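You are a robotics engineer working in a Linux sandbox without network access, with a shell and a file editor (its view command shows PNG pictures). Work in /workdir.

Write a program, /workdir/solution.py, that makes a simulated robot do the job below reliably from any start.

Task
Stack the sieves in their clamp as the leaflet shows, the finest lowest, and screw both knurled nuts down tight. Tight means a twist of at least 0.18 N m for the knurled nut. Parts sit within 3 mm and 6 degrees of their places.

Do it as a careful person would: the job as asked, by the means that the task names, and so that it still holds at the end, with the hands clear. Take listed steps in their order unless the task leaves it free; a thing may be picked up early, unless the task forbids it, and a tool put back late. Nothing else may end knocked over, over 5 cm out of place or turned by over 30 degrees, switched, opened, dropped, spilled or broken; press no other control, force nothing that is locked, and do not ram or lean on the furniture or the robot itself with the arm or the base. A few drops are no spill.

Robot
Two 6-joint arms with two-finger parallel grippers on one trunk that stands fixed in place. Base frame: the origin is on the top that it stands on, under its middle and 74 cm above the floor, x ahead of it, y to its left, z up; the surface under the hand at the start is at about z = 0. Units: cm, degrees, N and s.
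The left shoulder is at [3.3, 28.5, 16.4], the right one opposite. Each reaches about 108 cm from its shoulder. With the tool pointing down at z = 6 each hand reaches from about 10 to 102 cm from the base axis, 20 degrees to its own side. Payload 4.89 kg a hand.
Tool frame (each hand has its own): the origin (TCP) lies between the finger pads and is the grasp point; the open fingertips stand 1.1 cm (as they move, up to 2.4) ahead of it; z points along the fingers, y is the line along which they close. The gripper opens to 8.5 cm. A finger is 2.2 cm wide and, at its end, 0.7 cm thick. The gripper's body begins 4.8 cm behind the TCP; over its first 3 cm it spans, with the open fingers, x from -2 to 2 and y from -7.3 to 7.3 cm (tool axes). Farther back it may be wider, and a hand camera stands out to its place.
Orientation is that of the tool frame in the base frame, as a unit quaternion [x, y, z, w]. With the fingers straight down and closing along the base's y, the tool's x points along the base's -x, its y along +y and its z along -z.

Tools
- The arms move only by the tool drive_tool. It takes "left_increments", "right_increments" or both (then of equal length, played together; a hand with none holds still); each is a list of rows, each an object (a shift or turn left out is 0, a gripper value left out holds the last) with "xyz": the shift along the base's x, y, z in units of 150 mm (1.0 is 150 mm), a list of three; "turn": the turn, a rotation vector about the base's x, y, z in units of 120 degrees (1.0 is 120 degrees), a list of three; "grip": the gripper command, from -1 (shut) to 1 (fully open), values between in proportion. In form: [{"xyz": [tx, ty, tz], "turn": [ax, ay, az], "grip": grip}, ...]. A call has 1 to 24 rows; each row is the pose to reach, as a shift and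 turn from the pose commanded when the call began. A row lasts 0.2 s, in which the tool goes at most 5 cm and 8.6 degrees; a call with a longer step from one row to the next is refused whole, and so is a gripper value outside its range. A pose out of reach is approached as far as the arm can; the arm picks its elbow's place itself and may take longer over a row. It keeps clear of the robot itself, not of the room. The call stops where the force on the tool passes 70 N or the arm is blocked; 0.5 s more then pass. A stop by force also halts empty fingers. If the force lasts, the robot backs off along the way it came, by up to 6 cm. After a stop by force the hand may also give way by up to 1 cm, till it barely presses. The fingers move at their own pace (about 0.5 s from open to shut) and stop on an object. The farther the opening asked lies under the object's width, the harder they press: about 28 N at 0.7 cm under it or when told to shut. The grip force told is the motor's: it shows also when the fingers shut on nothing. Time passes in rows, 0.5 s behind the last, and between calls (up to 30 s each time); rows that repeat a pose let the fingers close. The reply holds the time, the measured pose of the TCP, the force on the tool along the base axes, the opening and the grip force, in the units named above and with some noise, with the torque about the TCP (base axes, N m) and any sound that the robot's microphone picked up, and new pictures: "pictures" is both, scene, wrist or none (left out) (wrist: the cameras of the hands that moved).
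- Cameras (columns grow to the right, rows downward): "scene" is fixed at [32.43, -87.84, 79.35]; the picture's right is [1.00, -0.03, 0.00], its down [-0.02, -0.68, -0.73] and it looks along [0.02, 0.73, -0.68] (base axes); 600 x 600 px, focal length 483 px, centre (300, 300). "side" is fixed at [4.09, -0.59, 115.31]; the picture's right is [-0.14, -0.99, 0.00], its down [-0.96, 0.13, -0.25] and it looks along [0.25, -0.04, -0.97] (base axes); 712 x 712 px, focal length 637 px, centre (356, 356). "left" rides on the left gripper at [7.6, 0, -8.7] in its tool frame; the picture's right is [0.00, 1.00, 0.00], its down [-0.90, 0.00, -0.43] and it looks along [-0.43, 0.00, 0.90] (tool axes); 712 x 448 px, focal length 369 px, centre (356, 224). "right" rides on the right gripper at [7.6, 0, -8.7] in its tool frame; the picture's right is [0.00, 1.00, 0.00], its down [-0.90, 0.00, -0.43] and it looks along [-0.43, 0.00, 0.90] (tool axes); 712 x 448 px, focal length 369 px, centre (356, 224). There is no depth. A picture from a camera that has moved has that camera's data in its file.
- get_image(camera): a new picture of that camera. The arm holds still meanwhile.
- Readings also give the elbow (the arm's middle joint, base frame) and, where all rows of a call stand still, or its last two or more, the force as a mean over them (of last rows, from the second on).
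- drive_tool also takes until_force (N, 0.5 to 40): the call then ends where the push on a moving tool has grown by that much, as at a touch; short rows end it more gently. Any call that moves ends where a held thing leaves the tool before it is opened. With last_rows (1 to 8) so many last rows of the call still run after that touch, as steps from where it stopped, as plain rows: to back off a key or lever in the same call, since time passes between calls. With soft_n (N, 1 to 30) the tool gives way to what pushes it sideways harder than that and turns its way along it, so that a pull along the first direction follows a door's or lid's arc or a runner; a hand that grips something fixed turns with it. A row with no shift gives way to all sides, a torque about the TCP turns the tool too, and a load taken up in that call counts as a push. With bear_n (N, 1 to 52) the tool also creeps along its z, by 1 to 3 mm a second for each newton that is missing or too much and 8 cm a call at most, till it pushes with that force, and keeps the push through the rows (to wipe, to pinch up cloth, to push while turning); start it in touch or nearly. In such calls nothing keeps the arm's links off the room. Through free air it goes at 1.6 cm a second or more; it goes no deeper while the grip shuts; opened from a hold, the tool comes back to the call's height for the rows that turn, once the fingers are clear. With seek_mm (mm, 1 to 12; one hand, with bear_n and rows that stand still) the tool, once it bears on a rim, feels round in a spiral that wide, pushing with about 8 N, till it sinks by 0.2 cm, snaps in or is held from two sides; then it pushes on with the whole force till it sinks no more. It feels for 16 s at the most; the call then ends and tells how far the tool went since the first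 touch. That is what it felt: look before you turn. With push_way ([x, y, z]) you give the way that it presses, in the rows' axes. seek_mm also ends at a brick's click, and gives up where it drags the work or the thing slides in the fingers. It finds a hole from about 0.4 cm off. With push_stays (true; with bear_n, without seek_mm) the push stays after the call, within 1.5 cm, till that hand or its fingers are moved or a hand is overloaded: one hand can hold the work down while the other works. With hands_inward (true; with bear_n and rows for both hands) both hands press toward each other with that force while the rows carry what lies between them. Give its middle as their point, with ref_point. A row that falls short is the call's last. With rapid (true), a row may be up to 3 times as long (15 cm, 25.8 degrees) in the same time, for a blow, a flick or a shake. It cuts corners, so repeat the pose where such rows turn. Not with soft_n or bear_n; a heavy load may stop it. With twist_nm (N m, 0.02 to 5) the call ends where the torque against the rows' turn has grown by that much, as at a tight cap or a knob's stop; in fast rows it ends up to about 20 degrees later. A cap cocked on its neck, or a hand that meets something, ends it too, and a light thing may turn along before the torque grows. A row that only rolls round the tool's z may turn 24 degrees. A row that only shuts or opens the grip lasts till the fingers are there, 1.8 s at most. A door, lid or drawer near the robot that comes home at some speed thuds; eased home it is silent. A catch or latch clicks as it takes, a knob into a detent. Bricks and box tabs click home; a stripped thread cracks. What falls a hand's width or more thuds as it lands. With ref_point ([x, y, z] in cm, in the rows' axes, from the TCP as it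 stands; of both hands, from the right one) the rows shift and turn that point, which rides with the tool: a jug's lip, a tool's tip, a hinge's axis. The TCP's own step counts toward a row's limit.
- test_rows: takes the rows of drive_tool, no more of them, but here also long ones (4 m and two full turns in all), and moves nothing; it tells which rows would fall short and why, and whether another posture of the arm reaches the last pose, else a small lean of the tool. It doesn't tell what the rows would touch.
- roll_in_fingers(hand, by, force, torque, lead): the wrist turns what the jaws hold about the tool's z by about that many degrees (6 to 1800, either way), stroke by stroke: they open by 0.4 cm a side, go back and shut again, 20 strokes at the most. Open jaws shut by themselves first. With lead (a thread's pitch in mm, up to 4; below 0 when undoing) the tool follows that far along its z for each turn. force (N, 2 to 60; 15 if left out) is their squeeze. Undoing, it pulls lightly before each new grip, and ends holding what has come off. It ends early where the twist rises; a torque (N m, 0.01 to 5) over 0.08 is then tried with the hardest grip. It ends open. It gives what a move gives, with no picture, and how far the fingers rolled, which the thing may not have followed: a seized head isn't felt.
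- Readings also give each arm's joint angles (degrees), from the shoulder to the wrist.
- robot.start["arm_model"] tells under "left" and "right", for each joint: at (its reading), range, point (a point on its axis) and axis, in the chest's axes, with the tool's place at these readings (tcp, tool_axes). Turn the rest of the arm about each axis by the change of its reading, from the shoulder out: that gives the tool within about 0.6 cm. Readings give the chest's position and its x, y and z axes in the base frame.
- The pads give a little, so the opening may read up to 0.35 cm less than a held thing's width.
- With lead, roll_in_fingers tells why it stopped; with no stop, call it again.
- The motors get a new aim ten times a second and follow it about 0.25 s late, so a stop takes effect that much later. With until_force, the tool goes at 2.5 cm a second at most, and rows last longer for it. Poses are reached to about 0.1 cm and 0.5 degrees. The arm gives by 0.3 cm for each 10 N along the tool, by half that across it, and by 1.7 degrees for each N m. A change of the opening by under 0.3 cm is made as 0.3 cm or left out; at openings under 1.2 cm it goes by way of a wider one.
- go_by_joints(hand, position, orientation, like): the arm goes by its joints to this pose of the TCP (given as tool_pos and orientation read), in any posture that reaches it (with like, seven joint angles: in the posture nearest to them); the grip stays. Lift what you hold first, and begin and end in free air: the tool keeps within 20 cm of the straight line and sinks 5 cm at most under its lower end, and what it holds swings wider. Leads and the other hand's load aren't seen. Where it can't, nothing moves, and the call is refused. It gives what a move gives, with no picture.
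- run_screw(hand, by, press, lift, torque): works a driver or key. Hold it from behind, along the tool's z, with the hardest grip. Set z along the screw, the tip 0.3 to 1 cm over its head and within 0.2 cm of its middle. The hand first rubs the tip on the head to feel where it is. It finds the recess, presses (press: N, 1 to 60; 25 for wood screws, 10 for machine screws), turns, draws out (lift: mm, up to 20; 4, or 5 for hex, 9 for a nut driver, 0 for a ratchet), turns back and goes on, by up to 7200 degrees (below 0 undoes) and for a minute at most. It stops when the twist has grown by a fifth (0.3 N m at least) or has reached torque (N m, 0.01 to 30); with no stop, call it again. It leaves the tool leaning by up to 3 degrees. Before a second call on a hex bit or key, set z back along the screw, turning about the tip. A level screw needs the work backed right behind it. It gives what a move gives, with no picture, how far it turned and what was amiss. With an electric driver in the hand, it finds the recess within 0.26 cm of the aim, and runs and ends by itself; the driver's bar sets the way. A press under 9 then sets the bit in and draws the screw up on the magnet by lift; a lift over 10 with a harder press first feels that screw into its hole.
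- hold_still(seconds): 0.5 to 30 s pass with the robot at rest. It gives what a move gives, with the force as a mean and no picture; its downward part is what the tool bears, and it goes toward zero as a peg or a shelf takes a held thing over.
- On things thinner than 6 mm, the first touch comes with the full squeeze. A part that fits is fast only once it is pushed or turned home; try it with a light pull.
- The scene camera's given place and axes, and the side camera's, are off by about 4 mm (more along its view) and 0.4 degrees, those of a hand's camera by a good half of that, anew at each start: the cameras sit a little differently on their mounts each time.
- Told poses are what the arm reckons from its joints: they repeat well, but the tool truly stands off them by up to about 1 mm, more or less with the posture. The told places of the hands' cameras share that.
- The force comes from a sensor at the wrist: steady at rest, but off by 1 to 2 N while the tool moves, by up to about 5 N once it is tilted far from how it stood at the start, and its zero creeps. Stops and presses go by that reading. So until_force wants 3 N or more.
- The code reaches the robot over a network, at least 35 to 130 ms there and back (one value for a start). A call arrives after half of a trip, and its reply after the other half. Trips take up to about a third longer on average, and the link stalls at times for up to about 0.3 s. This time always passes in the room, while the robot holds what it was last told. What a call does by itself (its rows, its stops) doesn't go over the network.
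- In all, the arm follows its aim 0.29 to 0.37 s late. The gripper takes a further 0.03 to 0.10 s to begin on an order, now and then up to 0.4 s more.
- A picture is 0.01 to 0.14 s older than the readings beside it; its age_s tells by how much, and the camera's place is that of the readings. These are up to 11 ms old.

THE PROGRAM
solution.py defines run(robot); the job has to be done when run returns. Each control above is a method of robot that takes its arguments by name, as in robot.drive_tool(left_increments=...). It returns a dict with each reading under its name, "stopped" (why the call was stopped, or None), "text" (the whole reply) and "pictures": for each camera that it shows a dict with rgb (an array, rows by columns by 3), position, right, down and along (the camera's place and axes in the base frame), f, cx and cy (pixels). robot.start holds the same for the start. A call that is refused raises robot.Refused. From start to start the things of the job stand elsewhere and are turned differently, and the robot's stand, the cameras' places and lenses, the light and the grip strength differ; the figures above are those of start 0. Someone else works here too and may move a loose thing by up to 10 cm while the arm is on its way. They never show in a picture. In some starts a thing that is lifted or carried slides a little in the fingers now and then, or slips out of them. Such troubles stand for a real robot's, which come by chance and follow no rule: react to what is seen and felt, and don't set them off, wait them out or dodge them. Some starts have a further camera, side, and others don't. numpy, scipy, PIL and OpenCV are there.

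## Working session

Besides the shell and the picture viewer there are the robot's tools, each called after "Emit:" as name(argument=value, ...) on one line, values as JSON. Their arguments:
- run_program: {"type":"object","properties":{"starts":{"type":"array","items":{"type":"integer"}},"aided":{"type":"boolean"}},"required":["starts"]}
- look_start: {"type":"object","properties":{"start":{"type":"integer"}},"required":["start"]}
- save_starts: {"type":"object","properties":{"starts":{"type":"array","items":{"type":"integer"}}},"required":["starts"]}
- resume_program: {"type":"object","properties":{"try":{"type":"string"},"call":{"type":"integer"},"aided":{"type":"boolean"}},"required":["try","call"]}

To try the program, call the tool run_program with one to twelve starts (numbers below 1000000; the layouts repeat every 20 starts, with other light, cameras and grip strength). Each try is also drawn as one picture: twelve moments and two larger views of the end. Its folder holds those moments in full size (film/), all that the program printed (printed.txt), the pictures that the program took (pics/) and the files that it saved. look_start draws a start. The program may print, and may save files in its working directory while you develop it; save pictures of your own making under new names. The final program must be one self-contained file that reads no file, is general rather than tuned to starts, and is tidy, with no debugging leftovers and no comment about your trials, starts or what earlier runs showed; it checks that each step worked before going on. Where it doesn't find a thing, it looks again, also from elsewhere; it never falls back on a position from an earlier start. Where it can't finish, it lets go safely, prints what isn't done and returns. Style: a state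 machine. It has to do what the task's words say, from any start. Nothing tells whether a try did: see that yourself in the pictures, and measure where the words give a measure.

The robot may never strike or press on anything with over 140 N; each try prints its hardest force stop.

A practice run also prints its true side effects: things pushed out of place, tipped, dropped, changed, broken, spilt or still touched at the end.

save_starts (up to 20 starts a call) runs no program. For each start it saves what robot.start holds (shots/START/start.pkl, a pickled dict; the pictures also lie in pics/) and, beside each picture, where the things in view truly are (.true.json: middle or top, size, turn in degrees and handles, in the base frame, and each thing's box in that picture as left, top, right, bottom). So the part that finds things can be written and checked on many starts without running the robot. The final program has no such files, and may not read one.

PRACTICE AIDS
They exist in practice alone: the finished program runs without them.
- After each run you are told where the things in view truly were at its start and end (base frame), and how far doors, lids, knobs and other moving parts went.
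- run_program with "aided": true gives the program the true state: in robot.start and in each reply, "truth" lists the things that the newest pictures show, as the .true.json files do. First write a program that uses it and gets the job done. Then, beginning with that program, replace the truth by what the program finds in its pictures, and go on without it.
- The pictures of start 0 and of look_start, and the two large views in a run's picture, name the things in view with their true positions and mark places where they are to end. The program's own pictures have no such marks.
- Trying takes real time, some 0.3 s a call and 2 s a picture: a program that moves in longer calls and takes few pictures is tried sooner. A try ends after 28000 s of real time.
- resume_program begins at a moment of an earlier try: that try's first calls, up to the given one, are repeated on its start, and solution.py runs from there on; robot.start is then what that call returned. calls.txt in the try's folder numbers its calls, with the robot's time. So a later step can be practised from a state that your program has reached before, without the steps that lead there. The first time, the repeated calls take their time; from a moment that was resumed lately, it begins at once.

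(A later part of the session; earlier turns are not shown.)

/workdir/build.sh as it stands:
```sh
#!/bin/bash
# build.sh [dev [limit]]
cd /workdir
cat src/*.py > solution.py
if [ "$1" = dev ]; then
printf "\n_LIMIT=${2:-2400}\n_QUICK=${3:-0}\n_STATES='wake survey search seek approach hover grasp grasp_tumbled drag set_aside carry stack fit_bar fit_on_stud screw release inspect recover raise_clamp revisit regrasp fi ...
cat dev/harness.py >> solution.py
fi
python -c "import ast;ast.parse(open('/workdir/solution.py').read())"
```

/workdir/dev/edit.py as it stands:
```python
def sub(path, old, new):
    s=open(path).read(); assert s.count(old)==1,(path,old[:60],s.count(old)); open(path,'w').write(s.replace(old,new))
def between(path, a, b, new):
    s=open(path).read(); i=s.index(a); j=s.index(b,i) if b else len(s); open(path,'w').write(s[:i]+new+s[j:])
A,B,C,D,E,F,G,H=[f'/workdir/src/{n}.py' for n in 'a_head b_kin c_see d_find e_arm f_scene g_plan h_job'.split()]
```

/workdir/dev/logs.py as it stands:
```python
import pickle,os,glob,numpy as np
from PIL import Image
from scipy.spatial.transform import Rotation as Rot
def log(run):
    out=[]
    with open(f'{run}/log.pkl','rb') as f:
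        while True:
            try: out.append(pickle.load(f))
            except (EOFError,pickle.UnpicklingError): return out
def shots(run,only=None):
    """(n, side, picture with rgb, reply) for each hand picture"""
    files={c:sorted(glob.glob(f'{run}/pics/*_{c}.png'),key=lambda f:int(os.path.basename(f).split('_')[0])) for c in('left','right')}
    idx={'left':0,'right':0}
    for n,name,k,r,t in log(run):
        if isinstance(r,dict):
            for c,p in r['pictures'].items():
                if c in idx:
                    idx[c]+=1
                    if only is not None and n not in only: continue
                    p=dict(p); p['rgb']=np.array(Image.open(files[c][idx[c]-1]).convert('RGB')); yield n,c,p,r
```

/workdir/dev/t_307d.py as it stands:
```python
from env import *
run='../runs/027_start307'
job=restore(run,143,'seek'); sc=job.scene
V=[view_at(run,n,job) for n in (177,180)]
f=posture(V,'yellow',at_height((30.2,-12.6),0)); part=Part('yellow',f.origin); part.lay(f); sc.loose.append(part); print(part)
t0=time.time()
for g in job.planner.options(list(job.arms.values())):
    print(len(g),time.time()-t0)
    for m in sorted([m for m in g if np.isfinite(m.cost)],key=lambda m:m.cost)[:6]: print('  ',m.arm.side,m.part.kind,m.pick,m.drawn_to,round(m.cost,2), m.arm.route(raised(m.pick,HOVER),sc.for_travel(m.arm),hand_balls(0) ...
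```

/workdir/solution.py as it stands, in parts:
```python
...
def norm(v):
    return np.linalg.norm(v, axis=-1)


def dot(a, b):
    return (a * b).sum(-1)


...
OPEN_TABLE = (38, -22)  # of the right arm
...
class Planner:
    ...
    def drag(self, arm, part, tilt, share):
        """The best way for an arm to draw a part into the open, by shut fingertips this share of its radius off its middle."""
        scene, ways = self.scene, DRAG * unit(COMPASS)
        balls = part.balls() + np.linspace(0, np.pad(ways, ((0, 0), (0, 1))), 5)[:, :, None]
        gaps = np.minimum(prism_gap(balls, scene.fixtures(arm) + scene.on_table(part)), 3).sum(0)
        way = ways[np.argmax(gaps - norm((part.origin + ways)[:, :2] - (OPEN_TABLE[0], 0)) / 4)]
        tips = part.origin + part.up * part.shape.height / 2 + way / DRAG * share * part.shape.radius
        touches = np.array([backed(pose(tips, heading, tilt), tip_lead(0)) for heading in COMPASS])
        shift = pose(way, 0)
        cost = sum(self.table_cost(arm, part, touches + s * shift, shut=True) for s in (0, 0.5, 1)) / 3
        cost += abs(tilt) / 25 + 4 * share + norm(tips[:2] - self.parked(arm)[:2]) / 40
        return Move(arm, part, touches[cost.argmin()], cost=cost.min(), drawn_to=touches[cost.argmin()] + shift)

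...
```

```bash
cd /workdir && head -40 runs/029_start307/trace.txt | cut -c1-200; cd dev; python - <<'E'
from env import *
L=log('../runs/029_start307')
for n,name,k,r,t in L[9:15]:
    if isinstance(r,dict) and 'right_tool_pos' in r: print(n,name,len(k.get('right_increments',[])),k.get('until_force'),r['right_tool_pos'],r['right_wrist_force'],r['right_grip_width'],(r.get('stopped') or '')[:70], 'thud' in r['text'])
E
```

```text
[0 0s] SEEK yellow 
[2 266s]    strays [array([ 29.6, -14.6])]
[8 275s]    lay yellow [ 29.2  -15.69   4.48] a43.0 lean76.3 v1.00 f0.69 -> [ 29.2  -15.69   4.48] up [0.7  0.68 0.24] tumbled True
[8 275s] APPROACH yellow 
[8 275s] DRAG yellow 
[14 299s] SEEK yellow 
[16 302s]    strays [array([ 30.6, -14.4])]
[22 311s]    lay yellow [ 29.22 -15.67   4.49] a55.0 lean76.2 v1.00 f0.67 -> [ 29.22 -15.67   4.49] up [0.71 0.67 0.24] tumbled True
[22 311s] APPROACH yellow 
[22 311s] DRAG yellow 
[28 336s] SEEK yellow 
[30 339s]    strays [array([ 30.6, -14.4])]
[36 348s]    lay yellow [ 29.18 -15.62   4.5 ] a43.7 lean76.2 v1.00 f0.67 -> [ 29.18 -15.62   4.5 ] up [0.72 0.65 0.24] tumbled True
[36 348s] APPROACH yellow 
[36 348s] DRAG yellow 
[42 374s] SEEK yellow 
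[44 377s]    strays [array([ 30.6, -14.4])]
[50 385s]    lay yellow [ 29.14 -15.53   4.47] a38.7 lean76.4 v1.00 f0.64 -> [ 29.14 -15.53   4.47] up [0.74 0.63 0.24] tumbled True
[50 385s] APPROACH yellow 
[50 385s] DRAG yellow 
[56 412s] SEEK yellow 
[58 415s]    strays [array([ 31.2, -13.8])]
[64 423s]    lay yellow [ 29.61 -14.97   4.49] a38.7 lean88.6 v0.99 f0.67 -> [ 29.61 -14.97   4.49] up [0.78 0.63 0.03] tumbled True
[64 423s] APPROACH yellow 
[64 423s] SURVEY yellow 
[74 445s]    take_stock missing [] yellow:1.70 washer:1.96 washer:1.96 orange:1.75 lid:1.55 red:1.51 nut:1.41 nut:1.27 bar:1.25
[74 445s] APPROACH yellow 
[74 445s] SURVEY yellow 
[84 461s]    take_stock missing [] yellow:1.70 washer:2.45 washer:1.96 orange:1.77 lid:1.47 red:1.43 nut:1.39 bar:1.30 nut:1.27
[84 461s] APPROACH yellow 
[84 461s] SURVEY yellow 
[94 476s]    take_stock missing [] yellow:1.70 washer:1.93 washer:1.88 orange:1.73 lid:1.52 red:1.46 nut:1.45 nut:1.25 bar:1.19
[94 476s] APPROACH yellow 
[94 476s] SURVEY yellow 
[104 492s]    take_stock missing [] yellow:1.70 washer:1.92 washer:1.90 orange:1.74 lid:1.55 red:1.40 nut:1.38 nut:1.30 bar:1.23
[104 492s] APPROACH yellow 
[104 492s] SURVEY yellow 
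[104 492s] GIVE_UP yellow 
10 drive_tool 12 None [42.02, -25.98, 11.5] [-0.4, 0.0, -0.2] 0.0  False
11 drive_tool 11 None [31.78, -14.27, 11.5] [-0.2, 0.0, -0.1] 0.0  False
12 drive_tool 14 4.0 [31.67, -14.26, 10.14] [0.1, -0.1, 1.6] 0.0 stopped in row 9 (right hand): the force on the tool changed by as muc False
13 drive_tool 12 None [37.31, -12.21, 9.03] [-0.1, 0.3, -0.2] 0.0  False
14 drive_tool 2 None [37.29, -12.18, 11.51] [-0.1, -0.1, -0.4] 0.0  False
```

```bash
cd /workdir/dev && python - <<'E'
exec(open('edit.py').read())
sub(G,'''        way = ways[np.argmax(gaps - norm((part.origin + ways)[:, :2] - (OPEN_TABLE[0], 0)) / 4)]
''','''        toppling = abs(dot(ways, part.up)) * (part.dragged % 2 == 0)
        way = ways[np.argmax(gaps - toppling - norm((part.origin + ways)[:, :2] - (OPEN_TABLE[0], 0)) / 4)]
''')
E
python t_307d.py | tail -7; cd ..; ./build.sh dev 500 1 && printf "_FROM=('027_start307',143,'seek');_STEPS=1\n" >> solution.py && cat dev/resume.py >> solution.py
```

```text
44 6.124544620513916
   right yellow [ 31.72 -14.18   6.46  25.   -45.  ] [ 35.96 -18.42   6.46  25.   -45.  ] 3.17 True
   right yellow [ 31.89 -13.91   6.14  30.   -55.  ] [ 36.13 -18.16   6.14  30.   -55.  ] 3.59 True
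   right yellow [ 31.51 -15.25   6.73 165.    35.  ] [ 35.76 -19.5    6.73 165.    35.  ] 3.6 True
   left yellow [ 31.18 -14.72   6.94 190.    25.  ] [ 35.42 -18.96   6.94 190.    25.  ] 3.67 False
   right yellow [ 31.48 -15.99   6.46 140.    45.  ] [ 35.73 -20.23   6.46 140.    45.  ] 3.9 True
   left yellow [ 31.85 -14.6    6.46  10.   -45.  ] [ 36.1  -18.85   6.46  10.   -45.  ] 3.95 False
```

Emit:
resume_program(try="027_start307", call=143)

```text
start 307: the program ran to its end; ended at 551 s after 132 calls; force stops 0; side effects: none; picture: runs/030_start307/film.png
truly, at the start (base frame, cm): sieve clamp middle [27.4, -9.9, 11.9], turned -80.0 degrees; collecting pan middle [15.3, 1.8, 1.3], turned -64.0 degrees; purple sieve middle [40.2, -36.7, 1.3], turned -120.0 degrees; blue sieve middle [33.1, 25.3, 1.3], turned -79.0 degrees; teal sieve middle [31.9, -48.6, 1.3], turned -94.0 degrees; green sieve middle [24.6, 7.8, 1.3], turned -102.0 degrees; yellow sieve middle [17.7, -25.6, 1.3], turned -51.0 degrees; orange sieve middle [32.7, 14.7, 1.3], turned -81.0 degrees; red sieve middle [28.0, -38.0, 1.3], turned -67.0 degrees; sieve lid middle [23.7, 22.4, 1.2], turned -85.0 degrees; clamp bar middle [43.5, 14.0, 0.7], turned -110.0 degrees; thick washer middle [37.2, -0.6, 0.5], turned -105.0 degrees; thick washer middle [33.6, -26.7, 0.5], turned -83.0 degrees; knurled nut middle [45.9, -25.8, 0.8], turned -171.0 degrees; knurled nut middle [38.8, -25.4, 0.8], turned 172.0 degrees; leaflet middle [63.0, 1.9, 13.3], turned -98.0 degrees
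truly, at the end (base frame, cm): sieve clamp middle [27.4, -9.9, 11.9], turned -80.0 degrees; collecting pan middle [27.4, -9.8, 3.2], turned 29.0 degrees; purple sieve middle [27.4, -9.8, 5.2], turned -79.0 degrees; blue sieve middle [27.4, -9.8, 7.2], turned -81.0 degrees; teal sieve middle [27.4, -9.8, 9.2], turned -81.0 degrees; green sieve middle [27.4, -9.8, 11.2], turned -81.0 degrees; yellow sieve middle [30.6, -15.1, 4.7], turned -21.0 degrees; orange sieve middle [32.7, 14.7, 1.3], turned -81.0 degrees; red sieve middle [28.0, -38.0, 1.3], turned -67.0 degrees; sieve lid middle [23.7, 22.4, 1.2], turned -85.0 degrees; clamp bar middle [43.5, 14.0, 0.7], turned -110.0 degrees; thick washer middle [37.2, -0.6, 0.5], turned -105.0 degrees; thick washer middle [33.6, -26.7, 0.5], turned -83.0 degrees; knurled nut middle [45.9, -25.8, 0.8], turned -171.0 degrees; knurled nut middle [38.8, -25.4, 0.8], turned 172.0 degrees
setback: the fingers missed the yellow
stopped: no yellow stands in view and within reach; not done: yellow, orange, red, lid, bar, washer, washer, nut, nut
200 MB real 251 s, sim 551 s, 132 calls
```

```bash
cd /workdir && head -40 runs/030_start307/trace.txt | cut -c1-200; cd dev; python - <<'E'
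from env import *
L=log('../runs/030_start307')
for n,name,k,r,t in L[9:15]:
    if isinstance(r,dict) and 'right_tool_pos' in r: print(n,name,len(k.get('right_increments',[])),k.get('until_force'),r['right_tool_pos'],r['right_wrist_force'],r['right_grip_width'],(r.get('stopped') or '')[:70], 'thud' in r['text'])
E
```

```text
[0 0s] SEEK yellow 
[2 266s]    strays [array([ 29.6, -14.6])]
[8 275s]    lay yellow [ 29.21 -15.72   4.5 ] a40.4 lean76.3 v1.00 f0.66 -> [ 29.21 -15.72   4.5 ] up [0.69 0.68 0.24] tumbled True
[8 275s] APPROACH yellow 
[8 275s] DRAG yellow 
[14 301s] SEEK yellow 
[16 303s]    strays [array([ 31.2, -15.2])]
[22 311s]    lay yellow [ 29.78 -16.26   4.41] a40.1 lean76.0 v1.00 f0.64 -> [ 29.78 -16.26   4.41] up [0.73 0.64 0.24] tumbled True
[22 311s] APPROACH yellow 
[22 311s] DRAG yellow 
[27 332s] SEEK yellow 
[30 340s]    strays [array([ 31.2, -15.2])]
[36 348s]    lay yellow [ 29.37 -15.11   4.73] a105.2 lean90.0 v1.00 f0.48 -> [ 29.37 -15.11   4.73] up [ 1.   -0.06 -0.  ] tumbled True
[36 348s] APPROACH yellow 
[36 348s] HOVER yellow 
[39 361s] SEEK yellow 
[41 364s]    strays [array([ 31.2, -15.2])]
[47 372s]    lay yellow [ 29.78 -16.34   4.49] a43.0 lean77.2 v1.00 f0.77 -> [ 29.78 -16.34   4.49] up [0.72 0.65 0.22] tumbled True
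[47 372s] APPROACH yellow 
[47 372s] DRAG yellow 
[52 392s] SEEK yellow 
[55 400s]    strays [array([ 31.2, -15.2])]
[61 408s]    lay yellow [ 29.75 -16.34   4.45] a43.7 lean76.9 v1.00 f0.58 -> [ 29.75 -16.34   4.45] up [0.73 0.65 0.23] tumbled True
[61 408s] APPROACH yellow 
[61 408s] DRAG yellow 
[66 429s] SEEK yellow 
[69 436s]    strays [array([ 31.2, -15.2])]
[75 444s]    lay yellow [ 29.38 -15.13   4.72] a18.3 lean90.0 v1.00 f0.52 -> [ 29.38 -15.13   4.72] up [ 1.   -0.06  0.  ] tumbled True
[75 444s] APPROACH yellow 
[75 444s] HOVER yellow 
[78 458s] GRASP_TUMBLED yellow right pick [ 32.23 -15.3    5.46  -3.44 -55.  ] place None None part [ 29.38 -15.13   4.72] None
[80 462s] SETBACK the fingers missed the yellow
[80 462s] RECOVER yellow 
[82 466s] SEEK yellow 
[84 468s]    strays [array([ 31.2, -14.6])]
[90 476s]    lay yellow [ 32.01 -15.1    4.57] a5.2 lean90.1 v1.00 f0.36 -> [ 32.01 -15.1    4.57] up [-1.    0.06 -0.  ] tumbled True
[90 476s] APPROACH yellow 
[90 476s] SURVEY yellow 
[100 499s]    take_stock missing [] yellow:1.70 washer:1.94 washer:1.89 orange:1.81 nut:1.55 red:1.51 lid:1.50 nut:1.27 bar:1.26
[100 499s] APPROACH yellow 
10 drive_tool 12 None [42.03, -26.04, 11.54] [-0.3, -0.1, 0.1] 0.0  False
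11 drive_tool 12 None [31.76, -14.25, 11.54] [0.0, 0.0, -0.3] 0.0  False
12 drive_tool 14 4.0 [31.73, -14.27, 10.14] [0.2, 0.3, 1.2] 0.0 stopped in row 10 (right hand): the force on the tool changed by as mu False
13 drive_tool 13 None [35.94, -18.5, 9.16] [0.0, 0.2, -0.2] 0.0  False
14 drive_tool 2 None [35.93, -18.49, 11.51] [0.3, 0.2, -0.3] 0.0  False
```

```bash
cd /workdir/dev && python - <<'E'
exec(open('edit.py').read())
sub(G,'''        toppling = abs(dot(ways, part.up)) * (part.dragged % 2 == 0)
        way = ways[np.argmax(gaps - toppling - norm(''','''        way = ways[np.argmax(gaps - norm(''')
E
cd ..; ./build.sh dev 2400 1 && printf "_SEED=0;_DROPS=2\n" >> solution.py && cat dev/x5.py >> solution.py; rm -rf src_v5a; cp -r src src_v5a
```

```text
(no output)
```

Emit:
run_program(starts=[0,2,3,4,7,8,9,10,11,12,16,18], aided=true)

```text
start 0: the program ran to its end; ended at 1933 s after 1141 calls; force stops 0; side effects: sieve nut0 was dropped, not set down; sieve bar was dropped, not set down; sieve lid was dropped, not set down; picture: runs/031_start0/film.png
truly, at the start (base frame, cm): sieve clamp middle [27.6, -8.9, 11.9], turned -93.0 degrees; collecting pan middle [17.1, 2.0, 1.3], turned -95.0 degrees; purple sieve middle [33.7, -36.5, 1.3], turned -120.0 degrees; blue sieve middle [24.0, 28.6, 1.3], turned -85.0 degrees; teal sieve middle [18.3, -46.0, 1.3], turned -78.0 degrees; green sieve middle [24.6, 17.1, 1.3], turned -99.0 degrees; yellow sieve middle [18.8, -24.6, 1.3], turned -112.0 degrees; orange sieve middle [37.8, 15.5, 1.3], turned -101.0 degrees; red sieve middle [18.0, -33.9, 1.3], turned -55.0 degrees; sieve lid middle [16.0, 12.1, 1.2], turned -116.0 degrees; clamp bar middle [43.8, -0.3, 0.7], turned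 -116.0 degrees; thick washer middle [23.3, 7.5, 0.5], turned -118.0 degrees; thick washer middle [44.1, -22.0, 0.5], turned -81.0 degrees; knurled nut middle [38.4, -20.8, 0.8], turned 178.0 degrees; knurled nut middle [44.5, -32.1, 0.8], turned 159.0 degrees; leaflet middle [64.8, -13.4, 13.3], turned -91.0 degrees
truly, at the end (base frame, cm): sieve clamp middle [27.6, -8.9, 11.9], turned -93.0 degrees; collecting pan middle [27.6, -8.9, 3.2], turned -128.0 degrees; purple sieve middle [27.6, -8.9, 5.2], turned -94.0 degrees; blue sieve middle [27.7, -8.9, 7.2], turned -92.0 degrees; green sieve middle [27.6, -8.9, 11.2], turned -94.0 degrees; yellow sieve middle [27.6, -8.9, 13.2], turned -93.0 degrees; orange sieve middle [27.6, -9.0, 15.2], turned -93.0 degrees; red sieve middle [27.6, -8.9, 17.2], turned -93.0 degrees; sieve lid middle [27.6, -8.9, 19.1], turned -44.0 degrees; clamp bar middle [27.6, -9.0, 21.1], turned -94.0 degrees; thick washer middle [28.0, -1.9, 22.3], turned -42.0 degrees; thick washer middle [27.1, -15.9, 22.3], turned -45.0 degrees; knurled nut middle [52.0, -44.8, 0.8], turned -83.0 degrees; knurled nut middle [28.0, -1.9, 24.4], turned 175.0 degrees; leaflet middle [64.9, -13.3, 13.3], turned -90.0 degrees
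drops 27 lost 0
EXIT guard
208 MB real 2401 s, sim 1932 s, 1141 calls

start 2: the program ran to its end; ended at 1999 s after 1138 calls; force stops 0; side effects: sieve pan was dropped, not set down; sieve nut1 was dropped, not set down; sieve bar was dropped, not set down; picture: runs/031_start2/film.png
truly, at the start (base frame, cm): sieve clamp middle [24.6, -9.7, 11.9], turned -115.0 degrees; collecting pan middle [18.1, 6.9, 1.3], turned -89.0 degrees; purple sieve middle [44.3, -26.2, 1.3], turned -140.0 degrees; blue sieve middle [42.4, 17.6, 1.3], turned -99.0 degrees; teal sieve middle [37.8, -41.1, 1.3], turned -88.0 degrees; green sieve middle [19.4, 15.8, 1.3], turned -72.0 degrees; yellow sieve middle [18.3, -26.0, 1.3], turned -94.0 degrees; orange sieve middle [30.9, 14.8, 1.3], turned -99.0 degrees; red sieve middle [25.5, -35.8, 1.3], turned -64.0 degrees; sieve lid middle [20.1, 27.9, 1.2], turned -87.0 degrees; clamp bar middle [43.3, -3.3, 0.7], turned -125.0 degrees; thick washer middle [28.3, 5.3, 0.5], turned -82.0 degrees; thick washer middle [28.8, -27.4, 0.5], turned -101.0 degrees; knurled nut middle [42.7, -18.7, 0.8], turned 141.0 degrees; knurled nut middle [46.1, -36.8, 0.8], turned -168.0 degrees; leaflet middle [62.8, -16.3, 13.3], turned -87.0 degrees
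truly, at the end (base frame, cm): sieve clamp middle [24.6, -9.7, 11.9], turned -115.0 degrees; collecting pan middle [24.6, -9.7, 3.2], turned -40.0 degrees; purple sieve middle [24.6, -9.7, 5.2], turned -115.0 degrees; blue sieve middle [24.6, -9.7, 7.2], turned -115.0 degrees; teal sieve middle [24.6, -9.7, 9.2], turned -115.0 degrees; green sieve middle [24.6, -9.7, 11.2], turned -115.0 degrees; yellow sieve middle [24.6, -9.7, 13.2], turned -114.0 degrees; orange sieve middle [24.6, -9.7, 15.2], turned -115.0 degrees; red sieve middle [24.7, -9.8, 17.2], turned -114.0 degrees; sieve lid middle [24.7, -9.8, 19.1], turned 155.0 degrees; clamp bar middle [42.7, -2.8, 1.3], turned -139.0 degrees; thick washer middle [40.1, 9.8, 1.0], turned -103.0 degrees; thick washer middle [40.0, 2.0, 0.5], turned 135.0 degrees; knurled nut middle [49.4, -1.5, 0.8], turned -113.0 degrees; knurled nut middle [48.8, -34.0, 0.8], turned -36.0 degrees; leaflet middle [63.2, -16.2, 13.3], turned -86.0 degrees
LOST bar call 864 no bar stand {((42.8, -2.9, 1.3), 90)} | ? | ? ? ? ? ?
drops 26 lost 1
EXIT guard
206 MB real 2401 s, sim 1999 s, 1136 calls

start 3: the program ran to its end; ended at 1964 s after 1110 calls; force stops 0; side effects: sieve pan was dropped, not set down; sieve nut0 was dropped, not set down; sieve lid was dropped, not set down; sieve bar was dropped, not set down; picture: runs/031_start3/film.png
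truly, at the start (base frame, cm): sieve clamp middle [26.5, -14.5, 11.9], turned -126.0 degrees; collecting pan middle [21.4, 1.1, 1.3], turned -78.0 degrees; purple sieve middle [39.3, -39.7, 1.3], turned -96.0 degrees; blue sieve middle [36.1, 22.0, 1.3], turned -103.0 degrees; teal sieve middle [35.2, -52.8, 1.3], turned -68.0 degrees; green sieve middle [22.1, 13.5, 1.3], turned -102.0 degrees; yellow sieve middle [24.2, -30.7, 1.3], turned -68.0 degrees; orange sieve middle [35.1, 8.9, 1.3], turned -92.0 degrees; red sieve middle [29.7, -41.3, 1.3], turned -99.0 degrees; sieve lid middle [13.3, 19.6, 1.2], turned -129.0 degrees; clamp bar middle [43.2, 3.6, 0.7], turned -96.0 degrees; thick washer middle [29.0, -0.9, 0.5], turned -77.0 degrees; thick washer middle [35.3, -30.2, 0.5], turned -65.0 degrees; knurled nut middle [42.0, -29.2, 0.8], turned 177.0 degrees; knurled nut middle [52.3, -33.1, 0.8], turned -164.0 degrees; leaflet middle [61.9, -5.5, 13.3], turned -90.0 degrees
truly, at the end (base frame, cm): sieve clamp middle [26.5, -14.5, 11.9], turned -126.0 degrees; collecting pan middle [26.5, -14.5, 3.2], turned -60.0 degrees; purple sieve middle [26.6, -14.5, 5.2], turned -126.0 degrees; blue sieve middle [26.6, -14.4, 7.2], turned -126.0 degrees; teal sieve middle [26.6, -14.4, 9.2], turned -126.0 degrees; green sieve middle [26.6, -14.4, 11.2], turned -125.0 degrees; yellow sieve middle [26.6, -14.4, 13.2], turned -38.0 degrees; orange sieve middle [26.6, -14.4, 15.2], turned -127.0 degrees; red sieve middle [26.6, -14.5, 17.2], turned -125.0 degrees; sieve lid middle [26.6, -14.5, 19.1], turned 154.0 degrees; clamp bar middle [40.9, 5.1, 1.3], turned -101.0 degrees; thick washer middle [40.0, 2.1, 3.1], turned 36.0 degrees; thick washer middle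 [26.8, -31.2, 1.0], turned 168.0 degrees; knurled nut middle [27.7, -19.2, 2.7], turned -59.0 degrees; knurled nut middle [38.1, -20.0, 0.8], turned 101.0 degrees; leaflet middle [61.9, -5.5, 13.3], turned -90.0 degrees
LOST bar call 837 no bar stand {((40.9, 5.1, 1.3), 90)} | ? | ? ?
drops 23 lost 1
EXIT guard
207 MB real 2401 s, sim 1963 s, 1108 calls

start 4: the program ran to its end; ended at 1953 s after 1172 calls; force stops 0; side effects: sieve nut1 was dropped, not set down; sieve lid was dropped, not set down; sieve bar was dropped, not set down; sieve pan was dropped, not set down; picture: runs/031_start4/film.png
truly, at the start (base frame, cm): sieve clamp middle [24.5, 0.6, 11.9], turned -94.0 degrees; collecting pan middle [36.5, 8.3, 1.3], turned -86.0 degrees; purple sieve middle [39.7, -24.6, 1.3], turned -112.0 degrees; blue sieve middle [28.7, 33.7, 1.3], turned -111.0 degrees; teal sieve middle [37.0, -35.7, 1.3], turned -65.0 degrees; green sieve middle [12.6, 19.0, 1.3], turned -67.0 degrees; yellow sieve middle [24.1, -16.9, 1.3], turned -91.0 degrees; orange sieve middle [23.6, 23.8, 1.3], turned -102.0 degrees; red sieve middle [17.2, -27.8, 1.3], turned -86.0 degrees; sieve lid middle [14.8, 29.4, 1.2], turned -108.0 degrees; clamp bar middle [44.5, 14.3, 0.7], turned -83.0 degrees; thick washer middle [23.0, 16.1, 0.5], turned -109.0 degrees; thick washer middle [40.5, -7.3, 0.5], turned -118.0 degrees; knurled nut middle [47.5, -12.3, 0.8], turned -165.0 degrees; knurled nut middle [39.5, -16.8, 0.8], turned -168.0 degrees; leaflet middle [63.1, 3.6, 13.3], turned -89.0 degrees
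truly, at the end (base frame, cm): sieve clamp middle [24.5, 0.6, 11.9], turned -94.0 degrees; collecting pan middle [24.4, 0.6, 3.2], turned 164.0 degrees; purple sieve middle [24.5, 0.6, 5.2], turned -93.0 degrees; blue sieve middle [24.5, 0.7, 7.2], turned -94.0 degrees; teal sieve middle [24.5, 0.7, 9.2], turned -94.0 degrees; green sieve middle [24.5, 0.7, 11.2], turned -94.0 degrees; yellow sieve middle [24.5, 0.7, 13.2], turned -94.0 degrees; orange sieve middle [24.5, 0.7, 15.2], turned -94.0 degrees; red sieve middle [24.4, 0.6, 17.2], turned -94.0 degrees; sieve lid middle [24.5, 0.6, 19.1], turned -14.0 degrees; clamp bar middle [24.5, 0.6, 21.1], turned -93.0 degrees; thick washer middle [24.9, 7.5, 22.3], turned -120.0 degrees; thick washer middle [24.0, -6.4, 22.3], turned 108.0 degrees; knurled nut middle [24.9, 7.6, 24.4], turned -7.0 degrees; knurled nut middle [75.5, -38.4, 1.5], turned 47.0 degrees
drops 26 lost 0
EXIT guard
206 MB real 2402 s, sim 1953 s, 1172 calls

start 7: the program ran to its end; ended at 2008 s after 1097 calls; force stops 0; side effects: sieve pan was dropped, not set down; sieve bar was dropped, not set down; picture: runs/031_start7/film.png
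truly, at the start (base frame, cm): sieve clamp middle [27.4, -9.9, 11.9], turned -80.0 degrees; collecting pan middle [15.3, 1.8, 1.3], turned -64.0 degrees; purple sieve middle [40.2, -36.8, 1.3], turned -120.0 degrees; blue sieve middle [33.1, 25.3, 1.3], turned -79.0 degrees; teal sieve middle [31.9, -48.6, 1.3], turned -94.0 degrees; green sieve middle [24.6, 7.8, 1.3], turned -102.0 degrees; yellow sieve middle [17.7, -25.7, 1.3], turned -51.0 degrees; orange sieve middle [32.7, 14.7, 1.3], turned -81.0 degrees; red sieve middle [27.9, -38.0, 1.3], turned -67.0 degrees; sieve lid middle [23.7, 22.3, 1.2], turned -85.0 degrees; clamp bar middle [43.5, 14.0, 0.7], turned -110.0 degrees; thick washer middle [37.2, -0.6, 0.5], turned -105.0 degrees; thick washer middle [33.6, -26.7, 0.5], turned -83.0 degrees; knurled nut middle [45.9, -25.8, 0.8], turned -171.0 degrees; knurled nut middle [38.8, -25.4, 0.8], turned 172.0 degrees; leaflet middle [63.0, 1.9, 13.3], turned -98.0 degrees
truly, at the end (base frame, cm): sieve clamp middle [27.4, -9.9, 11.9], turned -80.0 degrees; collecting pan middle [27.4, -9.8, 3.2], turned 157.0 degrees; purple sieve middle [27.4, -9.8, 5.2], turned -82.0 degrees; blue sieve middle [27.5, -9.8, 7.2], turned 71.0 degrees; teal sieve middle [27.4, -9.9, 9.2], turned -80.0 degrees; green sieve middle [27.4, -9.9, 11.2], turned -80.0 degrees; yellow sieve middle [27.4, -9.8, 13.2], turned -80.0 degrees; orange sieve middle [27.4, -9.8, 15.2], turned -80.0 degrees; red sieve middle [27.4, -9.8, 17.2], turned -80.0 degrees; sieve lid middle [27.4, -9.9, 19.1], turned 160.0 degrees; clamp bar middle [27.4, -9.8, 21.1], turned 100.0 degrees; thick washer middle [33.0, -4.5, 1.0], turned 35.0 degrees; thick washer middle [28.5, -16.8, 22.3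], turned -51.0 degrees; knurled nut middle [45.9, -25.8, 0.8], turned -171.0 degrees; knurled nut middle [38.8, -25.4, 0.8], turned 172.0 degrees; leaflet middle [63.0, 1.9, 13.3], turned -98.0 degrees
drops 24 lost 0
EXIT guard
208 MB real 2402 s, sim 2008 s, 1097 calls

start 8: the program ran to its end; ended at 1894 s after 1106 calls; force stops 0; side effects: sieve pan was dropped, not set down; sieve bar was dropped, not set down; sieve nut0 was dropped, not set down; sieve nut1 was dropped, not set down; picture: runs/031_start8/film.png
truly, at the start (base frame, cm): sieve clamp middle [31.0, -20.5, 11.9], turned -96.0 degrees; collecting pan middle [12.8, -8.9, 1.3], turned -61.0 degrees; purple sieve middle [34.2, -44.4, 1.3], turned -103.0 degrees; blue sieve middle [33.0, 17.2, 1.3], turned -107.0 degrees; teal sieve middle [19.5, -54.9, 1.3], turned -123.0 degrees; green sieve middle [22.5, 5.8, 1.3], turned -108.0 degrees; yellow sieve middle [11.8, -30.6, 1.3], turned -99.0 degrees; orange sieve middle [32.7, 5.4, 1.3], turned -51.0 degrees; red sieve middle [19.3, -42.4, 1.3], turned -92.0 degrees; sieve lid middle [12.0, 10.1, 1.2], turned -107.0 degrees; clamp bar middle [42.9, 4.6, 0.7], turned -97.0 degrees; thick washer middle [45.5, -8.6, 0.5], turned -111.0 degrees; thick washer middle [21.4, -34.6, 0.5], turned -75.0 degrees; knurled nut middle [48.2, -36.0, 0.8], turned -161.0 degrees; knurled nut middle [43.5, -47.9, 0.8], turned -151.0 degrees; leaflet middle [61.9, -10.4, 13.3], turned -97.0 degrees
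truly, at the end (base frame, cm): sieve clamp middle [31.0, -20.5, 11.9], turned -96.0 degrees; collecting pan middle [31.0, -20.5, 3.2], turned -35.0 degrees; purple sieve middle [31.1, -20.5, 5.2], turned -96.0 degrees; blue sieve middle [31.1, -20.4, 7.2], turned -96.0 degrees; teal sieve middle [31.1, -20.4, 9.2], turned -97.0 degrees; green sieve middle [31.1, -20.4, 11.2], turned -97.0 degrees; yellow sieve middle [31.1, -20.4, 13.2], turned -98.0 degrees; orange sieve middle [31.1, -20.4, 15.2], turned -97.0 degrees; red sieve middle [31.1, -20.4, 17.2], turned -97.0 degrees; sieve lid middle [31.2, -20.5, 19.1], turned -104.0 degrees; clamp bar middle [31.0, -20.5, 21.1], turned -96.0 degrees; thick washer middle [31.8, -13.5, 22.3], turned -157.0 degrees; thick washer middle [30.2, -27.5, 22.3], turned -129.0 degrees; knurled nut middle [31.8, -13.5, 24.4], turned -173.0 degrees; knurled nut middle [38.3, -0.1, 0.8], turned -93.0 degrees; leaflet middle [61.9, -10.4, 13.3], turned -97.0 degrees
drops 27 lost 0
EXIT guard
206 MB real 2400 s, sim 1893 s, 1106 calls

start 9: the program ran to its end; ended at 1738 s after 1014 calls; force stops 0; side effects: sieve pan was dropped, not set down; sieve lid was dropped, not set down; sieve nut1 was dropped, not set down; sieve bar was dropped, not set down; picture: runs/031_start9/film.png
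truly, at the start (base frame, cm): sieve clamp middle [27.7, -10.0, 11.9], turned -106.0 degrees; collecting pan middle [24.9, 5.1, 1.3], turned -83.0 degrees; purple sieve middle [33.4, -32.7, 1.3], turned -96.0 degrees; blue sieve middle [30.2, 27.8, 1.3], turned -100.0 degrees; teal sieve middle [35.0, -41.9, 1.3], turned -95.0 degrees; green sieve middle [11.0, 6.8, 1.3], turned -126.0 degrees; yellow sieve middle [12.6, -17.8, 1.3], turned -95.0 degrees; orange sieve middle [22.9, 17.1, 1.3], turned -100.0 degrees; red sieve middle [18.2, -29.6, 1.3], turned -87.0 degrees; sieve lid middle [13.9, 18.9, 1.2], turned -106.0 degrees; clamp bar middle [44.2, 14.3, 0.7], turned -96.0 degrees; thick washer middle [45.3, -5.9, 0.5], turned -108.0 degrees; thick washer middle [26.2, -26.3, 0.5], turned -88.0 degrees; knurled nut middle [41.7, -25.1, 0.8], turned 167.0 degrees; knurled nut middle [43.1, -37.7, 0.8], turned -162.0 degrees; leaflet middle [61.6, -4.0, 13.3], turned -86.0 degrees
truly, at the end (base frame, cm): sieve clamp middle [27.7, -10.0, 11.9], turned -106.0 degrees; collecting pan middle [27.7, -10.0, 3.2], turned -25.0 degrees; purple sieve middle [27.7, -10.0, 5.2], turned -107.0 degrees; blue sieve middle [27.7, -10.1, 7.2], turned -106.0 degrees; teal sieve middle [27.7, -10.1, 9.2], turned -106.0 degrees; green sieve middle [27.7, -10.2, 11.2], turned -104.0 degrees; yellow sieve middle [27.7, -10.2, 13.2], turned -106.0 degrees; orange sieve middle [27.7, -10.2, 15.2], turned -106.0 degrees; red sieve middle [27.7, -10.2, 17.2], turned -106.0 degrees; sieve lid middle [27.8, -10.2, 19.1], turned 130.0 degrees; clamp bar middle [43.8, 14.5, 1.3], turned -109.0 degrees; thick washer middle [38.0, 22.1, 0.5], turned 116.0 degrees; thick washer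 middle [26.2, -26.4, 0.5], turned -88.0 degrees; knurled nut middle [42.1, 1.9, 0.8], turned 133.0 degrees; knurled nut middle [42.4, -52.8, 0.8], turned 160.0 degrees; leaflet middle [61.6, -4.0, 13.3], turned -86.0 degrees
LOST bar call 754 no bar stand {((43.8, 14.5, 1.3), 90)} | ? ? ? ?
drops 27 lost 1
206 MB real 2102 s, sim 1738 s, 1012 calls

start 10: the program ran to its end; ended at 1040 s after 563 calls; force stops 0; side effects: sieve orange is still touched; picture: runs/031_start10/film.png
truly, at the start (base frame, cm): sieve clamp middle [28.6, -19.5, 11.9], turned -71.0 degrees; collecting pan middle [27.4, -3.9, 1.3], turned -86.0 degrees; purple sieve middle [33.9, -49.1, 1.3], turned -109.0 degrees; blue sieve middle [29.2, 18.6, 1.3], turned -98.0 degrees; teal sieve middle [14.9, -54.3, 1.3], turned -102.0 degrees; green sieve middle [15.8, 5.3, 1.3], turned -81.0 degrees; yellow sieve middle [21.0, -34.5, 1.3], turned -90.0 degrees; orange sieve middle [34.3, 6.5, 1.3], turned -86.0 degrees; red sieve middle [18.7, -44.4, 1.3], turned -68.0 degrees; sieve lid middle [20.8, 15.0, 1.2], turned -112.0 degrees; clamp bar middle [44.0, 1.4, 0.7], turned -93.0 degrees; thick washer middle [40.9, -14.6, 0.5], turned -72.0 degrees; thick washer middle [36.6, -35.0, 0.5], turned -101.0 degrees; knurled nut middle [41.3, -34.3, 0.8], turned 176.0 degrees; knurled nut middle [43.6, -47.9, 0.8], turned 161.0 degrees; leaflet middle [61.5, -17.6, 13.3], turned -93.0 degrees
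truly, at the end (base frame, cm): sieve clamp middle [28.6, -19.5, 11.9], turned -71.0 degrees; collecting pan middle [28.6, -19.5, 3.2], turned -104.0 degrees; purple sieve middle [28.6, -19.5, 5.2], turned -72.0 degrees; blue sieve middle [28.6, -19.5, 7.2], turned -71.0 degrees; teal sieve middle [28.6, -19.5, 9.2], turned -72.0 degrees; green sieve middle [28.5, -19.5, 11.2], turned -72.0 degrees; yellow sieve middle [28.5, -19.5, 13.2], turned -71.0 degrees; orange sieve middle [38.6, 14.6, 27.9], turned -158.0 degrees; red sieve middle [18.7, -44.4, 1.3], turned -68.0 degrees; clamp bar middle [44.0, 1.4, 0.7], turned -93.0 degrees; thick washer middle [40.9, -14.5, 0.5], turned -73.0 degrees; thick washer middle [36.6, -35.0, 0.5], turned -101.0 degrees; knurled nut middle [41.3, -34.3, 0.8], turned 176.0 degrees; knurled nut middle [43.6, -47.9, 0.8], turned 161.0 degrees; leaflet middle [61.5, -17.6, 13.3], turned -93.0 degrees
drops 14 lost 0
Traceback (most recent call last):
  File "solution.py", line 2194, in run
    try: _run(rec)
         ~~~~^^^^^
  File "solution.py", line 2107, in run
    Job(robot).run()
    ~~~~~~~~~~~~~~^^
  File "solution.py", line 2244, in _x5
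    state=state()
  File "solution.py", line 2225, in _drop
    _R[0].note('DROP',move.part.kind,poses[k]); _X['story'].append('|')
                                     ~~~~~^^^
IndexError: index 30 is out of bounds for axis 0 with size 22

208 MB real 1248 s, sim 1040 s, 563 calls

start 11: the program ran to its end; ended at 1960 s after 1227 calls; force stops 0; side effects: sieve bar was dropped, not set down; sieve lid was dropped, not set down; sieve pan was dropped, not set down; sieve nut1 was dropped, not set down; picture: runs/031_start11/film.png
truly, at the start (base frame, cm): sieve clamp middle [25.9, 1.1, 11.9], turned -107.0 degrees; collecting pan middle [21.9, 17.7, 1.3], turned -89.0 degrees; purple sieve middle [39.9, -24.8, 1.3], turned -130.0 degrees; blue sieve middle [32.4, 35.5, 1.3], turned -106.0 degrees; teal sieve middle [14.7, -27.0, 1.3], turned -80.0 degrees; green sieve middle [12.4, 16.5, 1.3], turned -108.0 degrees; yellow sieve middle [23.8, -15.8, 1.3], turned -63.0 degrees; orange sieve middle [34.2, 24.8, 1.3], turned -76.0 degrees; red sieve middle [23.7, -28.6, 1.3], turned -55.0 degrees; sieve lid middle [11.2, 25.7, 1.2], turned -59.0 degrees; clamp bar middle [45.3, 21.7, 0.7], turned -82.0 degrees; thick washer middle [38.5, 4.9, 0.5], turned -69.0 degrees; thick washer middle [43.7, -11.5, 0.5], turned -71.0 degrees; knurled nut middle [38.6, -13.9, 0.8], turned 159.0 degrees; knurled nut middle [47.2, -22.8, 0.8], turned 163.0 degrees; leaflet middle [61.2, 10.5, 13.3], turned -89.0 degrees
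truly, at the end (base frame, cm): sieve clamp middle [26.0, 1.1, 11.9], turned -107.0 degrees; collecting pan middle [26.0, 1.1, 3.2], turned -25.0 degrees; purple sieve middle [26.0, 1.2, 5.2], turned -106.0 degrees; blue sieve middle [26.0, 1.2, 7.2], turned -108.0 degrees; teal sieve middle [26.0, 1.1, 9.2], turned -108.0 degrees; green sieve middle [26.1, 1.1, 11.2], turned -108.0 degrees; yellow sieve middle [26.1, 1.1, 13.2], turned -107.0 degrees; orange sieve middle [26.1, 1.1, 15.2], turned -108.0 degrees; red sieve middle [26.1, 1.1, 17.2], turned -108.0 degrees; sieve lid middle [26.1, 1.1, 19.1], turned -54.0 degrees; clamp bar middle [26.0, 1.1, 21.9], turned -107.0 degrees; thick washer middle [23.9, -5.6, 22.4], turned -110.0 degrees; thick washer middle [28.1, 7.7, 23.7], turned 179.0 degrees; knurled nut middle [38.6, -13.9, 0.8], turned 159.0 degrees; knurled nut middle [61.0, -19.0, 0.8], turned 38.0 degrees
LOST nut call 1163 too many {((61.0, -19.0, 0.8), 180), ((38.6, -13.9, 0.8), 0)} hand fell short of its pose SB:the right hand fell short of its pose SB:the right hand fell short of its pose SB:the right hand fell short of its pose
LOST nut call 1223 too many {((61.0, -19.0, 0.8), 180), ((38.6, -13.9, 0.8), 0)} hand fell short of its pose SB:the right hand fell short of its pose SB:the right hand fell short of its pose SB:the right hand fell short of its pose
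drops 25 lost 2
206 MB real 2369 s, sim 1959 s, 1223 calls

start 12: the program ran to its end; ended at 1946 s after 1165 calls; force stops 0; side effects: sieve washer1 on the floor; sieve bar was dropped, not set down; sieve lid was dropped, not set down; picture: runs/031_start12/film.png
truly, at the start (base frame, cm): sieve clamp middle [26.0, 0.1, 11.9], turned -89.0 degrees; collecting pan middle [15.5, 16.2, 1.3], turned -110.0 degrees; purple sieve middle [34.7, -25.2, 1.3], turned -142.0 degrees; blue sieve middle [35.5, 35.0, 1.3], turned -83.0 degrees; teal sieve middle [29.0, -35.4, 1.3], turned -100.0 degrees; green sieve middle [24.6, 24.7, 1.3], turned -95.0 degrees; yellow sieve middle [13.9, -15.6, 1.3], turned -65.0 degrees; orange sieve middle [34.6, 24.8, 1.3], turned -102.0 degrees; red sieve middle [21.5, -24.9, 1.3], turned -82.0 degrees; sieve lid middle [18.1, 34.4, 1.2], turned -100.0 degrees; clamp bar middle [42.1, 19.2, 0.7], turned -85.0 degrees; thick washer middle [28.4, 13.2, 0.5], turned -85.0 degrees; thick washer middle [30.0, -15.1, 0.5], turned -108.0 degrees; knurled nut middle [37.6, -17.3, 0.8], turned 172.0 degrees; knurled nut middle [43.0, -17.4, 0.8], turned 151.0 degrees; leaflet middle [61.7, -6.0, 13.3], turned -79.0 degrees
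truly, at the end (base frame, cm): sieve clamp middle [25.9, 0.0, 11.9], turned -90.0 degrees; collecting pan middle [25.9, 0.0, 3.2], turned -167.0 degrees; purple sieve middle [25.9, 0.0, 5.2], turned -90.0 degrees; blue sieve middle [25.9, 0.0, 7.2], turned -90.0 degrees; teal sieve middle [25.9, 0.0, 9.2], turned -90.0 degrees; green sieve middle [25.9, 0.0, 11.2], turned -90.0 degrees; yellow sieve middle [25.9, 0.0, 13.2], turned -90.0 degrees; orange sieve middle [25.9, 0.0, 15.2], turned -91.0 degrees; red sieve middle [25.9, 0.0, 17.2], turned -90.0 degrees; sieve lid middle [25.9, 0.0, 19.1], turned 96.0 degrees; clamp bar middle [25.8, 0.0, 21.8], turned -90.0 degrees; thick washer middle [25.9, 7.0, 22.4], turned -72.0 degrees; thick washer middle [-98.0, 35.6, -73.0], turned -34.0 degrees; knurled nut middle [37.6, -17.3, 0.8], turned 172.0 degrees; knurled nut middle [43.0, -17.4, 0.8], turned 151.0 degrees
drops 21 lost 0
EXIT guard
207 MB real 2403 s, sim 1946 s, 1165 calls

start 16: the program ran to its end; ended at 2009 s after 1204 calls; force stops 1, the hardest at 71 N; side effects: sieve lid was dropped, not set down; sieve pan was dropped, not set down; sieve bar was dropped, not set down; sieve nut1 was dropped, not set down; picture: runs/031_start16/film.png
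truly, at the start (base frame, cm): sieve clamp middle [26.3, -10.0, 11.9], turned -76.0 degrees; collecting pan middle [12.4, -0.4, 1.3], turned -71.0 degrees; purple sieve middle [35.5, -35.5, 1.3], turned -129.0 degrees; blue sieve middle [30.3, 23.9, 1.3], turned -87.0 degrees; teal sieve middle [28.2, -45.1, 1.3], turned -94.0 degrees; green sieve middle [22.5, 12.2, 1.3], turned -102.0 degrees; yellow sieve middle [26.2, -26.0, 1.3], turned -87.0 degrees; orange sieve middle [42.5, 15.4, 1.3], turned -67.0 degrees; red sieve middle [13.4, -27.6, 1.3], turned -29.0 degrees; sieve lid middle [16.4, 23.2, 1.2], turned -60.0 degrees; clamp bar middle [45.8, 1.4, 0.7], turned -104.0 degrees; thick washer middle [34.7, 10.6, 0.5], turned -107.0 degrees; thick washer middle [37.6, -26.7, 0.5], turned -77.0 degrees; knurled nut middle [44.0, -22.3, 0.8], turned -174.0 degrees; knurled nut middle [43.1, -32.2, 0.8], turned 146.0 degrees; leaflet middle [63.6, -3.1, 13.3], turned -95.0 degrees
truly, at the end (base frame, cm): sieve clamp middle [26.4, -10.0, 11.9], turned -76.0 degrees; collecting pan middle [26.4, -10.0, 3.2], turned 4.0 degrees; purple sieve middle [26.4, -10.0, 5.2], turned -76.0 degrees; blue sieve middle [26.4, -10.0, 7.2], turned -76.0 degrees; teal sieve middle [26.4, -10.0, 9.2], turned -77.0 degrees; green sieve middle [26.4, -10.0, 11.2], turned -77.0 degrees; yellow sieve middle [26.4, -10.0, 13.2], turned -77.0 degrees; orange sieve middle [26.4, -10.0, 15.2], turned -78.0 degrees; red sieve middle [26.4, -10.0, 17.2], turned -77.0 degrees; sieve lid middle [26.4, -10.0, 19.1], turned -29.0 degrees; clamp bar middle [26.3, -9.9, 21.1], turned -76.0 degrees; thick washer middle [24.6, -3.2, 22.3], turned 3.0 degrees; thick washer middle [28.0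, -16.8, 22.3], turned 167.0 degrees; knurled nut middle [28.0, -16.8, 24.4], turned 159.0 degrees; knurled nut middle [73.0, -44.7, 0.8], turned 113.0 degrees
drops 26 lost 0
EXIT guard
207 MB real 2403 s, sim 2009 s, 1204 calls

start 18: the program ran to its end; ended at 1792 s after 1058 calls; force stops 0; side effects: sieve lid was dropped, not set down; sieve nut1 was dropped, not set down; sieve pan was dropped, not set down; sieve bar was dropped, not set down; picture: runs/031_start18/film.png
truly, at the start (base frame, cm): sieve clamp middle [28.8, -10.0, 11.9], turned -84.0 degrees; collecting pan middle [15.1, -2.4, 1.3], turned -83.0 degrees; purple sieve middle [35.4, -32.9, 1.3], turned -126.0 degrees; blue sieve middle [45.0, 19.9, 1.3], turned -97.0 degrees; teal sieve middle [25.2, -47.9, 1.3], turned -73.0 degrees; green sieve middle [20.6, 9.4, 1.3], turned -92.0 degrees; yellow sieve middle [13.0, -24.5, 1.3], turned -110.0 degrees; orange sieve middle [30.1, 19.0, 1.3], turned -94.0 degrees; red sieve middle [25.1, -29.4, 1.3], turned -94.0 degrees; sieve lid middle [14.1, 19.3, 1.2], turned -100.0 degrees; clamp bar middle [41.3, 3.6, 0.7], turned -100.0 degrees; thick washer middle [35.0, 3.1, 0.5], turned -84.0 degrees; thick washer middle [38.4, -20.2, 0.5], turned -80.0 degrees; knurled nut middle [39.7, -25.8, 0.8], turned 177.0 degrees; knurled nut middle [43.7, -33.5, 0.8], turned 161.0 degrees; leaflet middle [60.9, -22.3, 13.3], turned -102.0 degrees
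truly, at the end (base frame, cm): sieve clamp middle [28.8, -10.0, 11.9], turned -84.0 degrees; collecting pan middle [28.8, -10.0, 3.2], turned 101.0 degrees; purple sieve middle [28.8, -10.0, 5.2], turned -84.0 degrees; blue sieve middle [28.8, -10.0, 7.2], turned -84.0 degrees; teal sieve middle [28.8, -10.0, 9.2], turned -84.0 degrees; green sieve middle [28.8, -10.0, 11.2], turned -85.0 degrees; yellow sieve middle [28.7, -10.0, 13.2], turned -85.0 degrees; orange sieve middle [28.7, -10.0, 15.2], turned -85.0 degrees; red sieve middle [28.7, -10.0, 17.2], turned -84.0 degrees; sieve lid middle [28.7, -10.0, 19.1], turned 138.0 degrees; clamp bar middle [40.0, 5.5, 1.3], turned -111.0 degrees; thick washer middle [35.0, 3.1, 0.5], turned -84.0 degrees; thick washer middle [42.0, 0.1, 0.5], turned -142.0 degrees; knurled nut middle [47.1, -31.9, 1.5], turned 59.0 degrees; knurled nut middle [42.0, -21.9, 0.8], turned 20.0 degrees; leaflet middle [60.9, -22.3, 13.3], turned -102.0 degrees
LOST bar call 808 no bar stand {((40.0, 5.4, 1.3), 90)} | ? | ? ? ? ? ?
drops 28 lost 1
206 MB real 2151 s, sim 1792 s, 1056 calls
```

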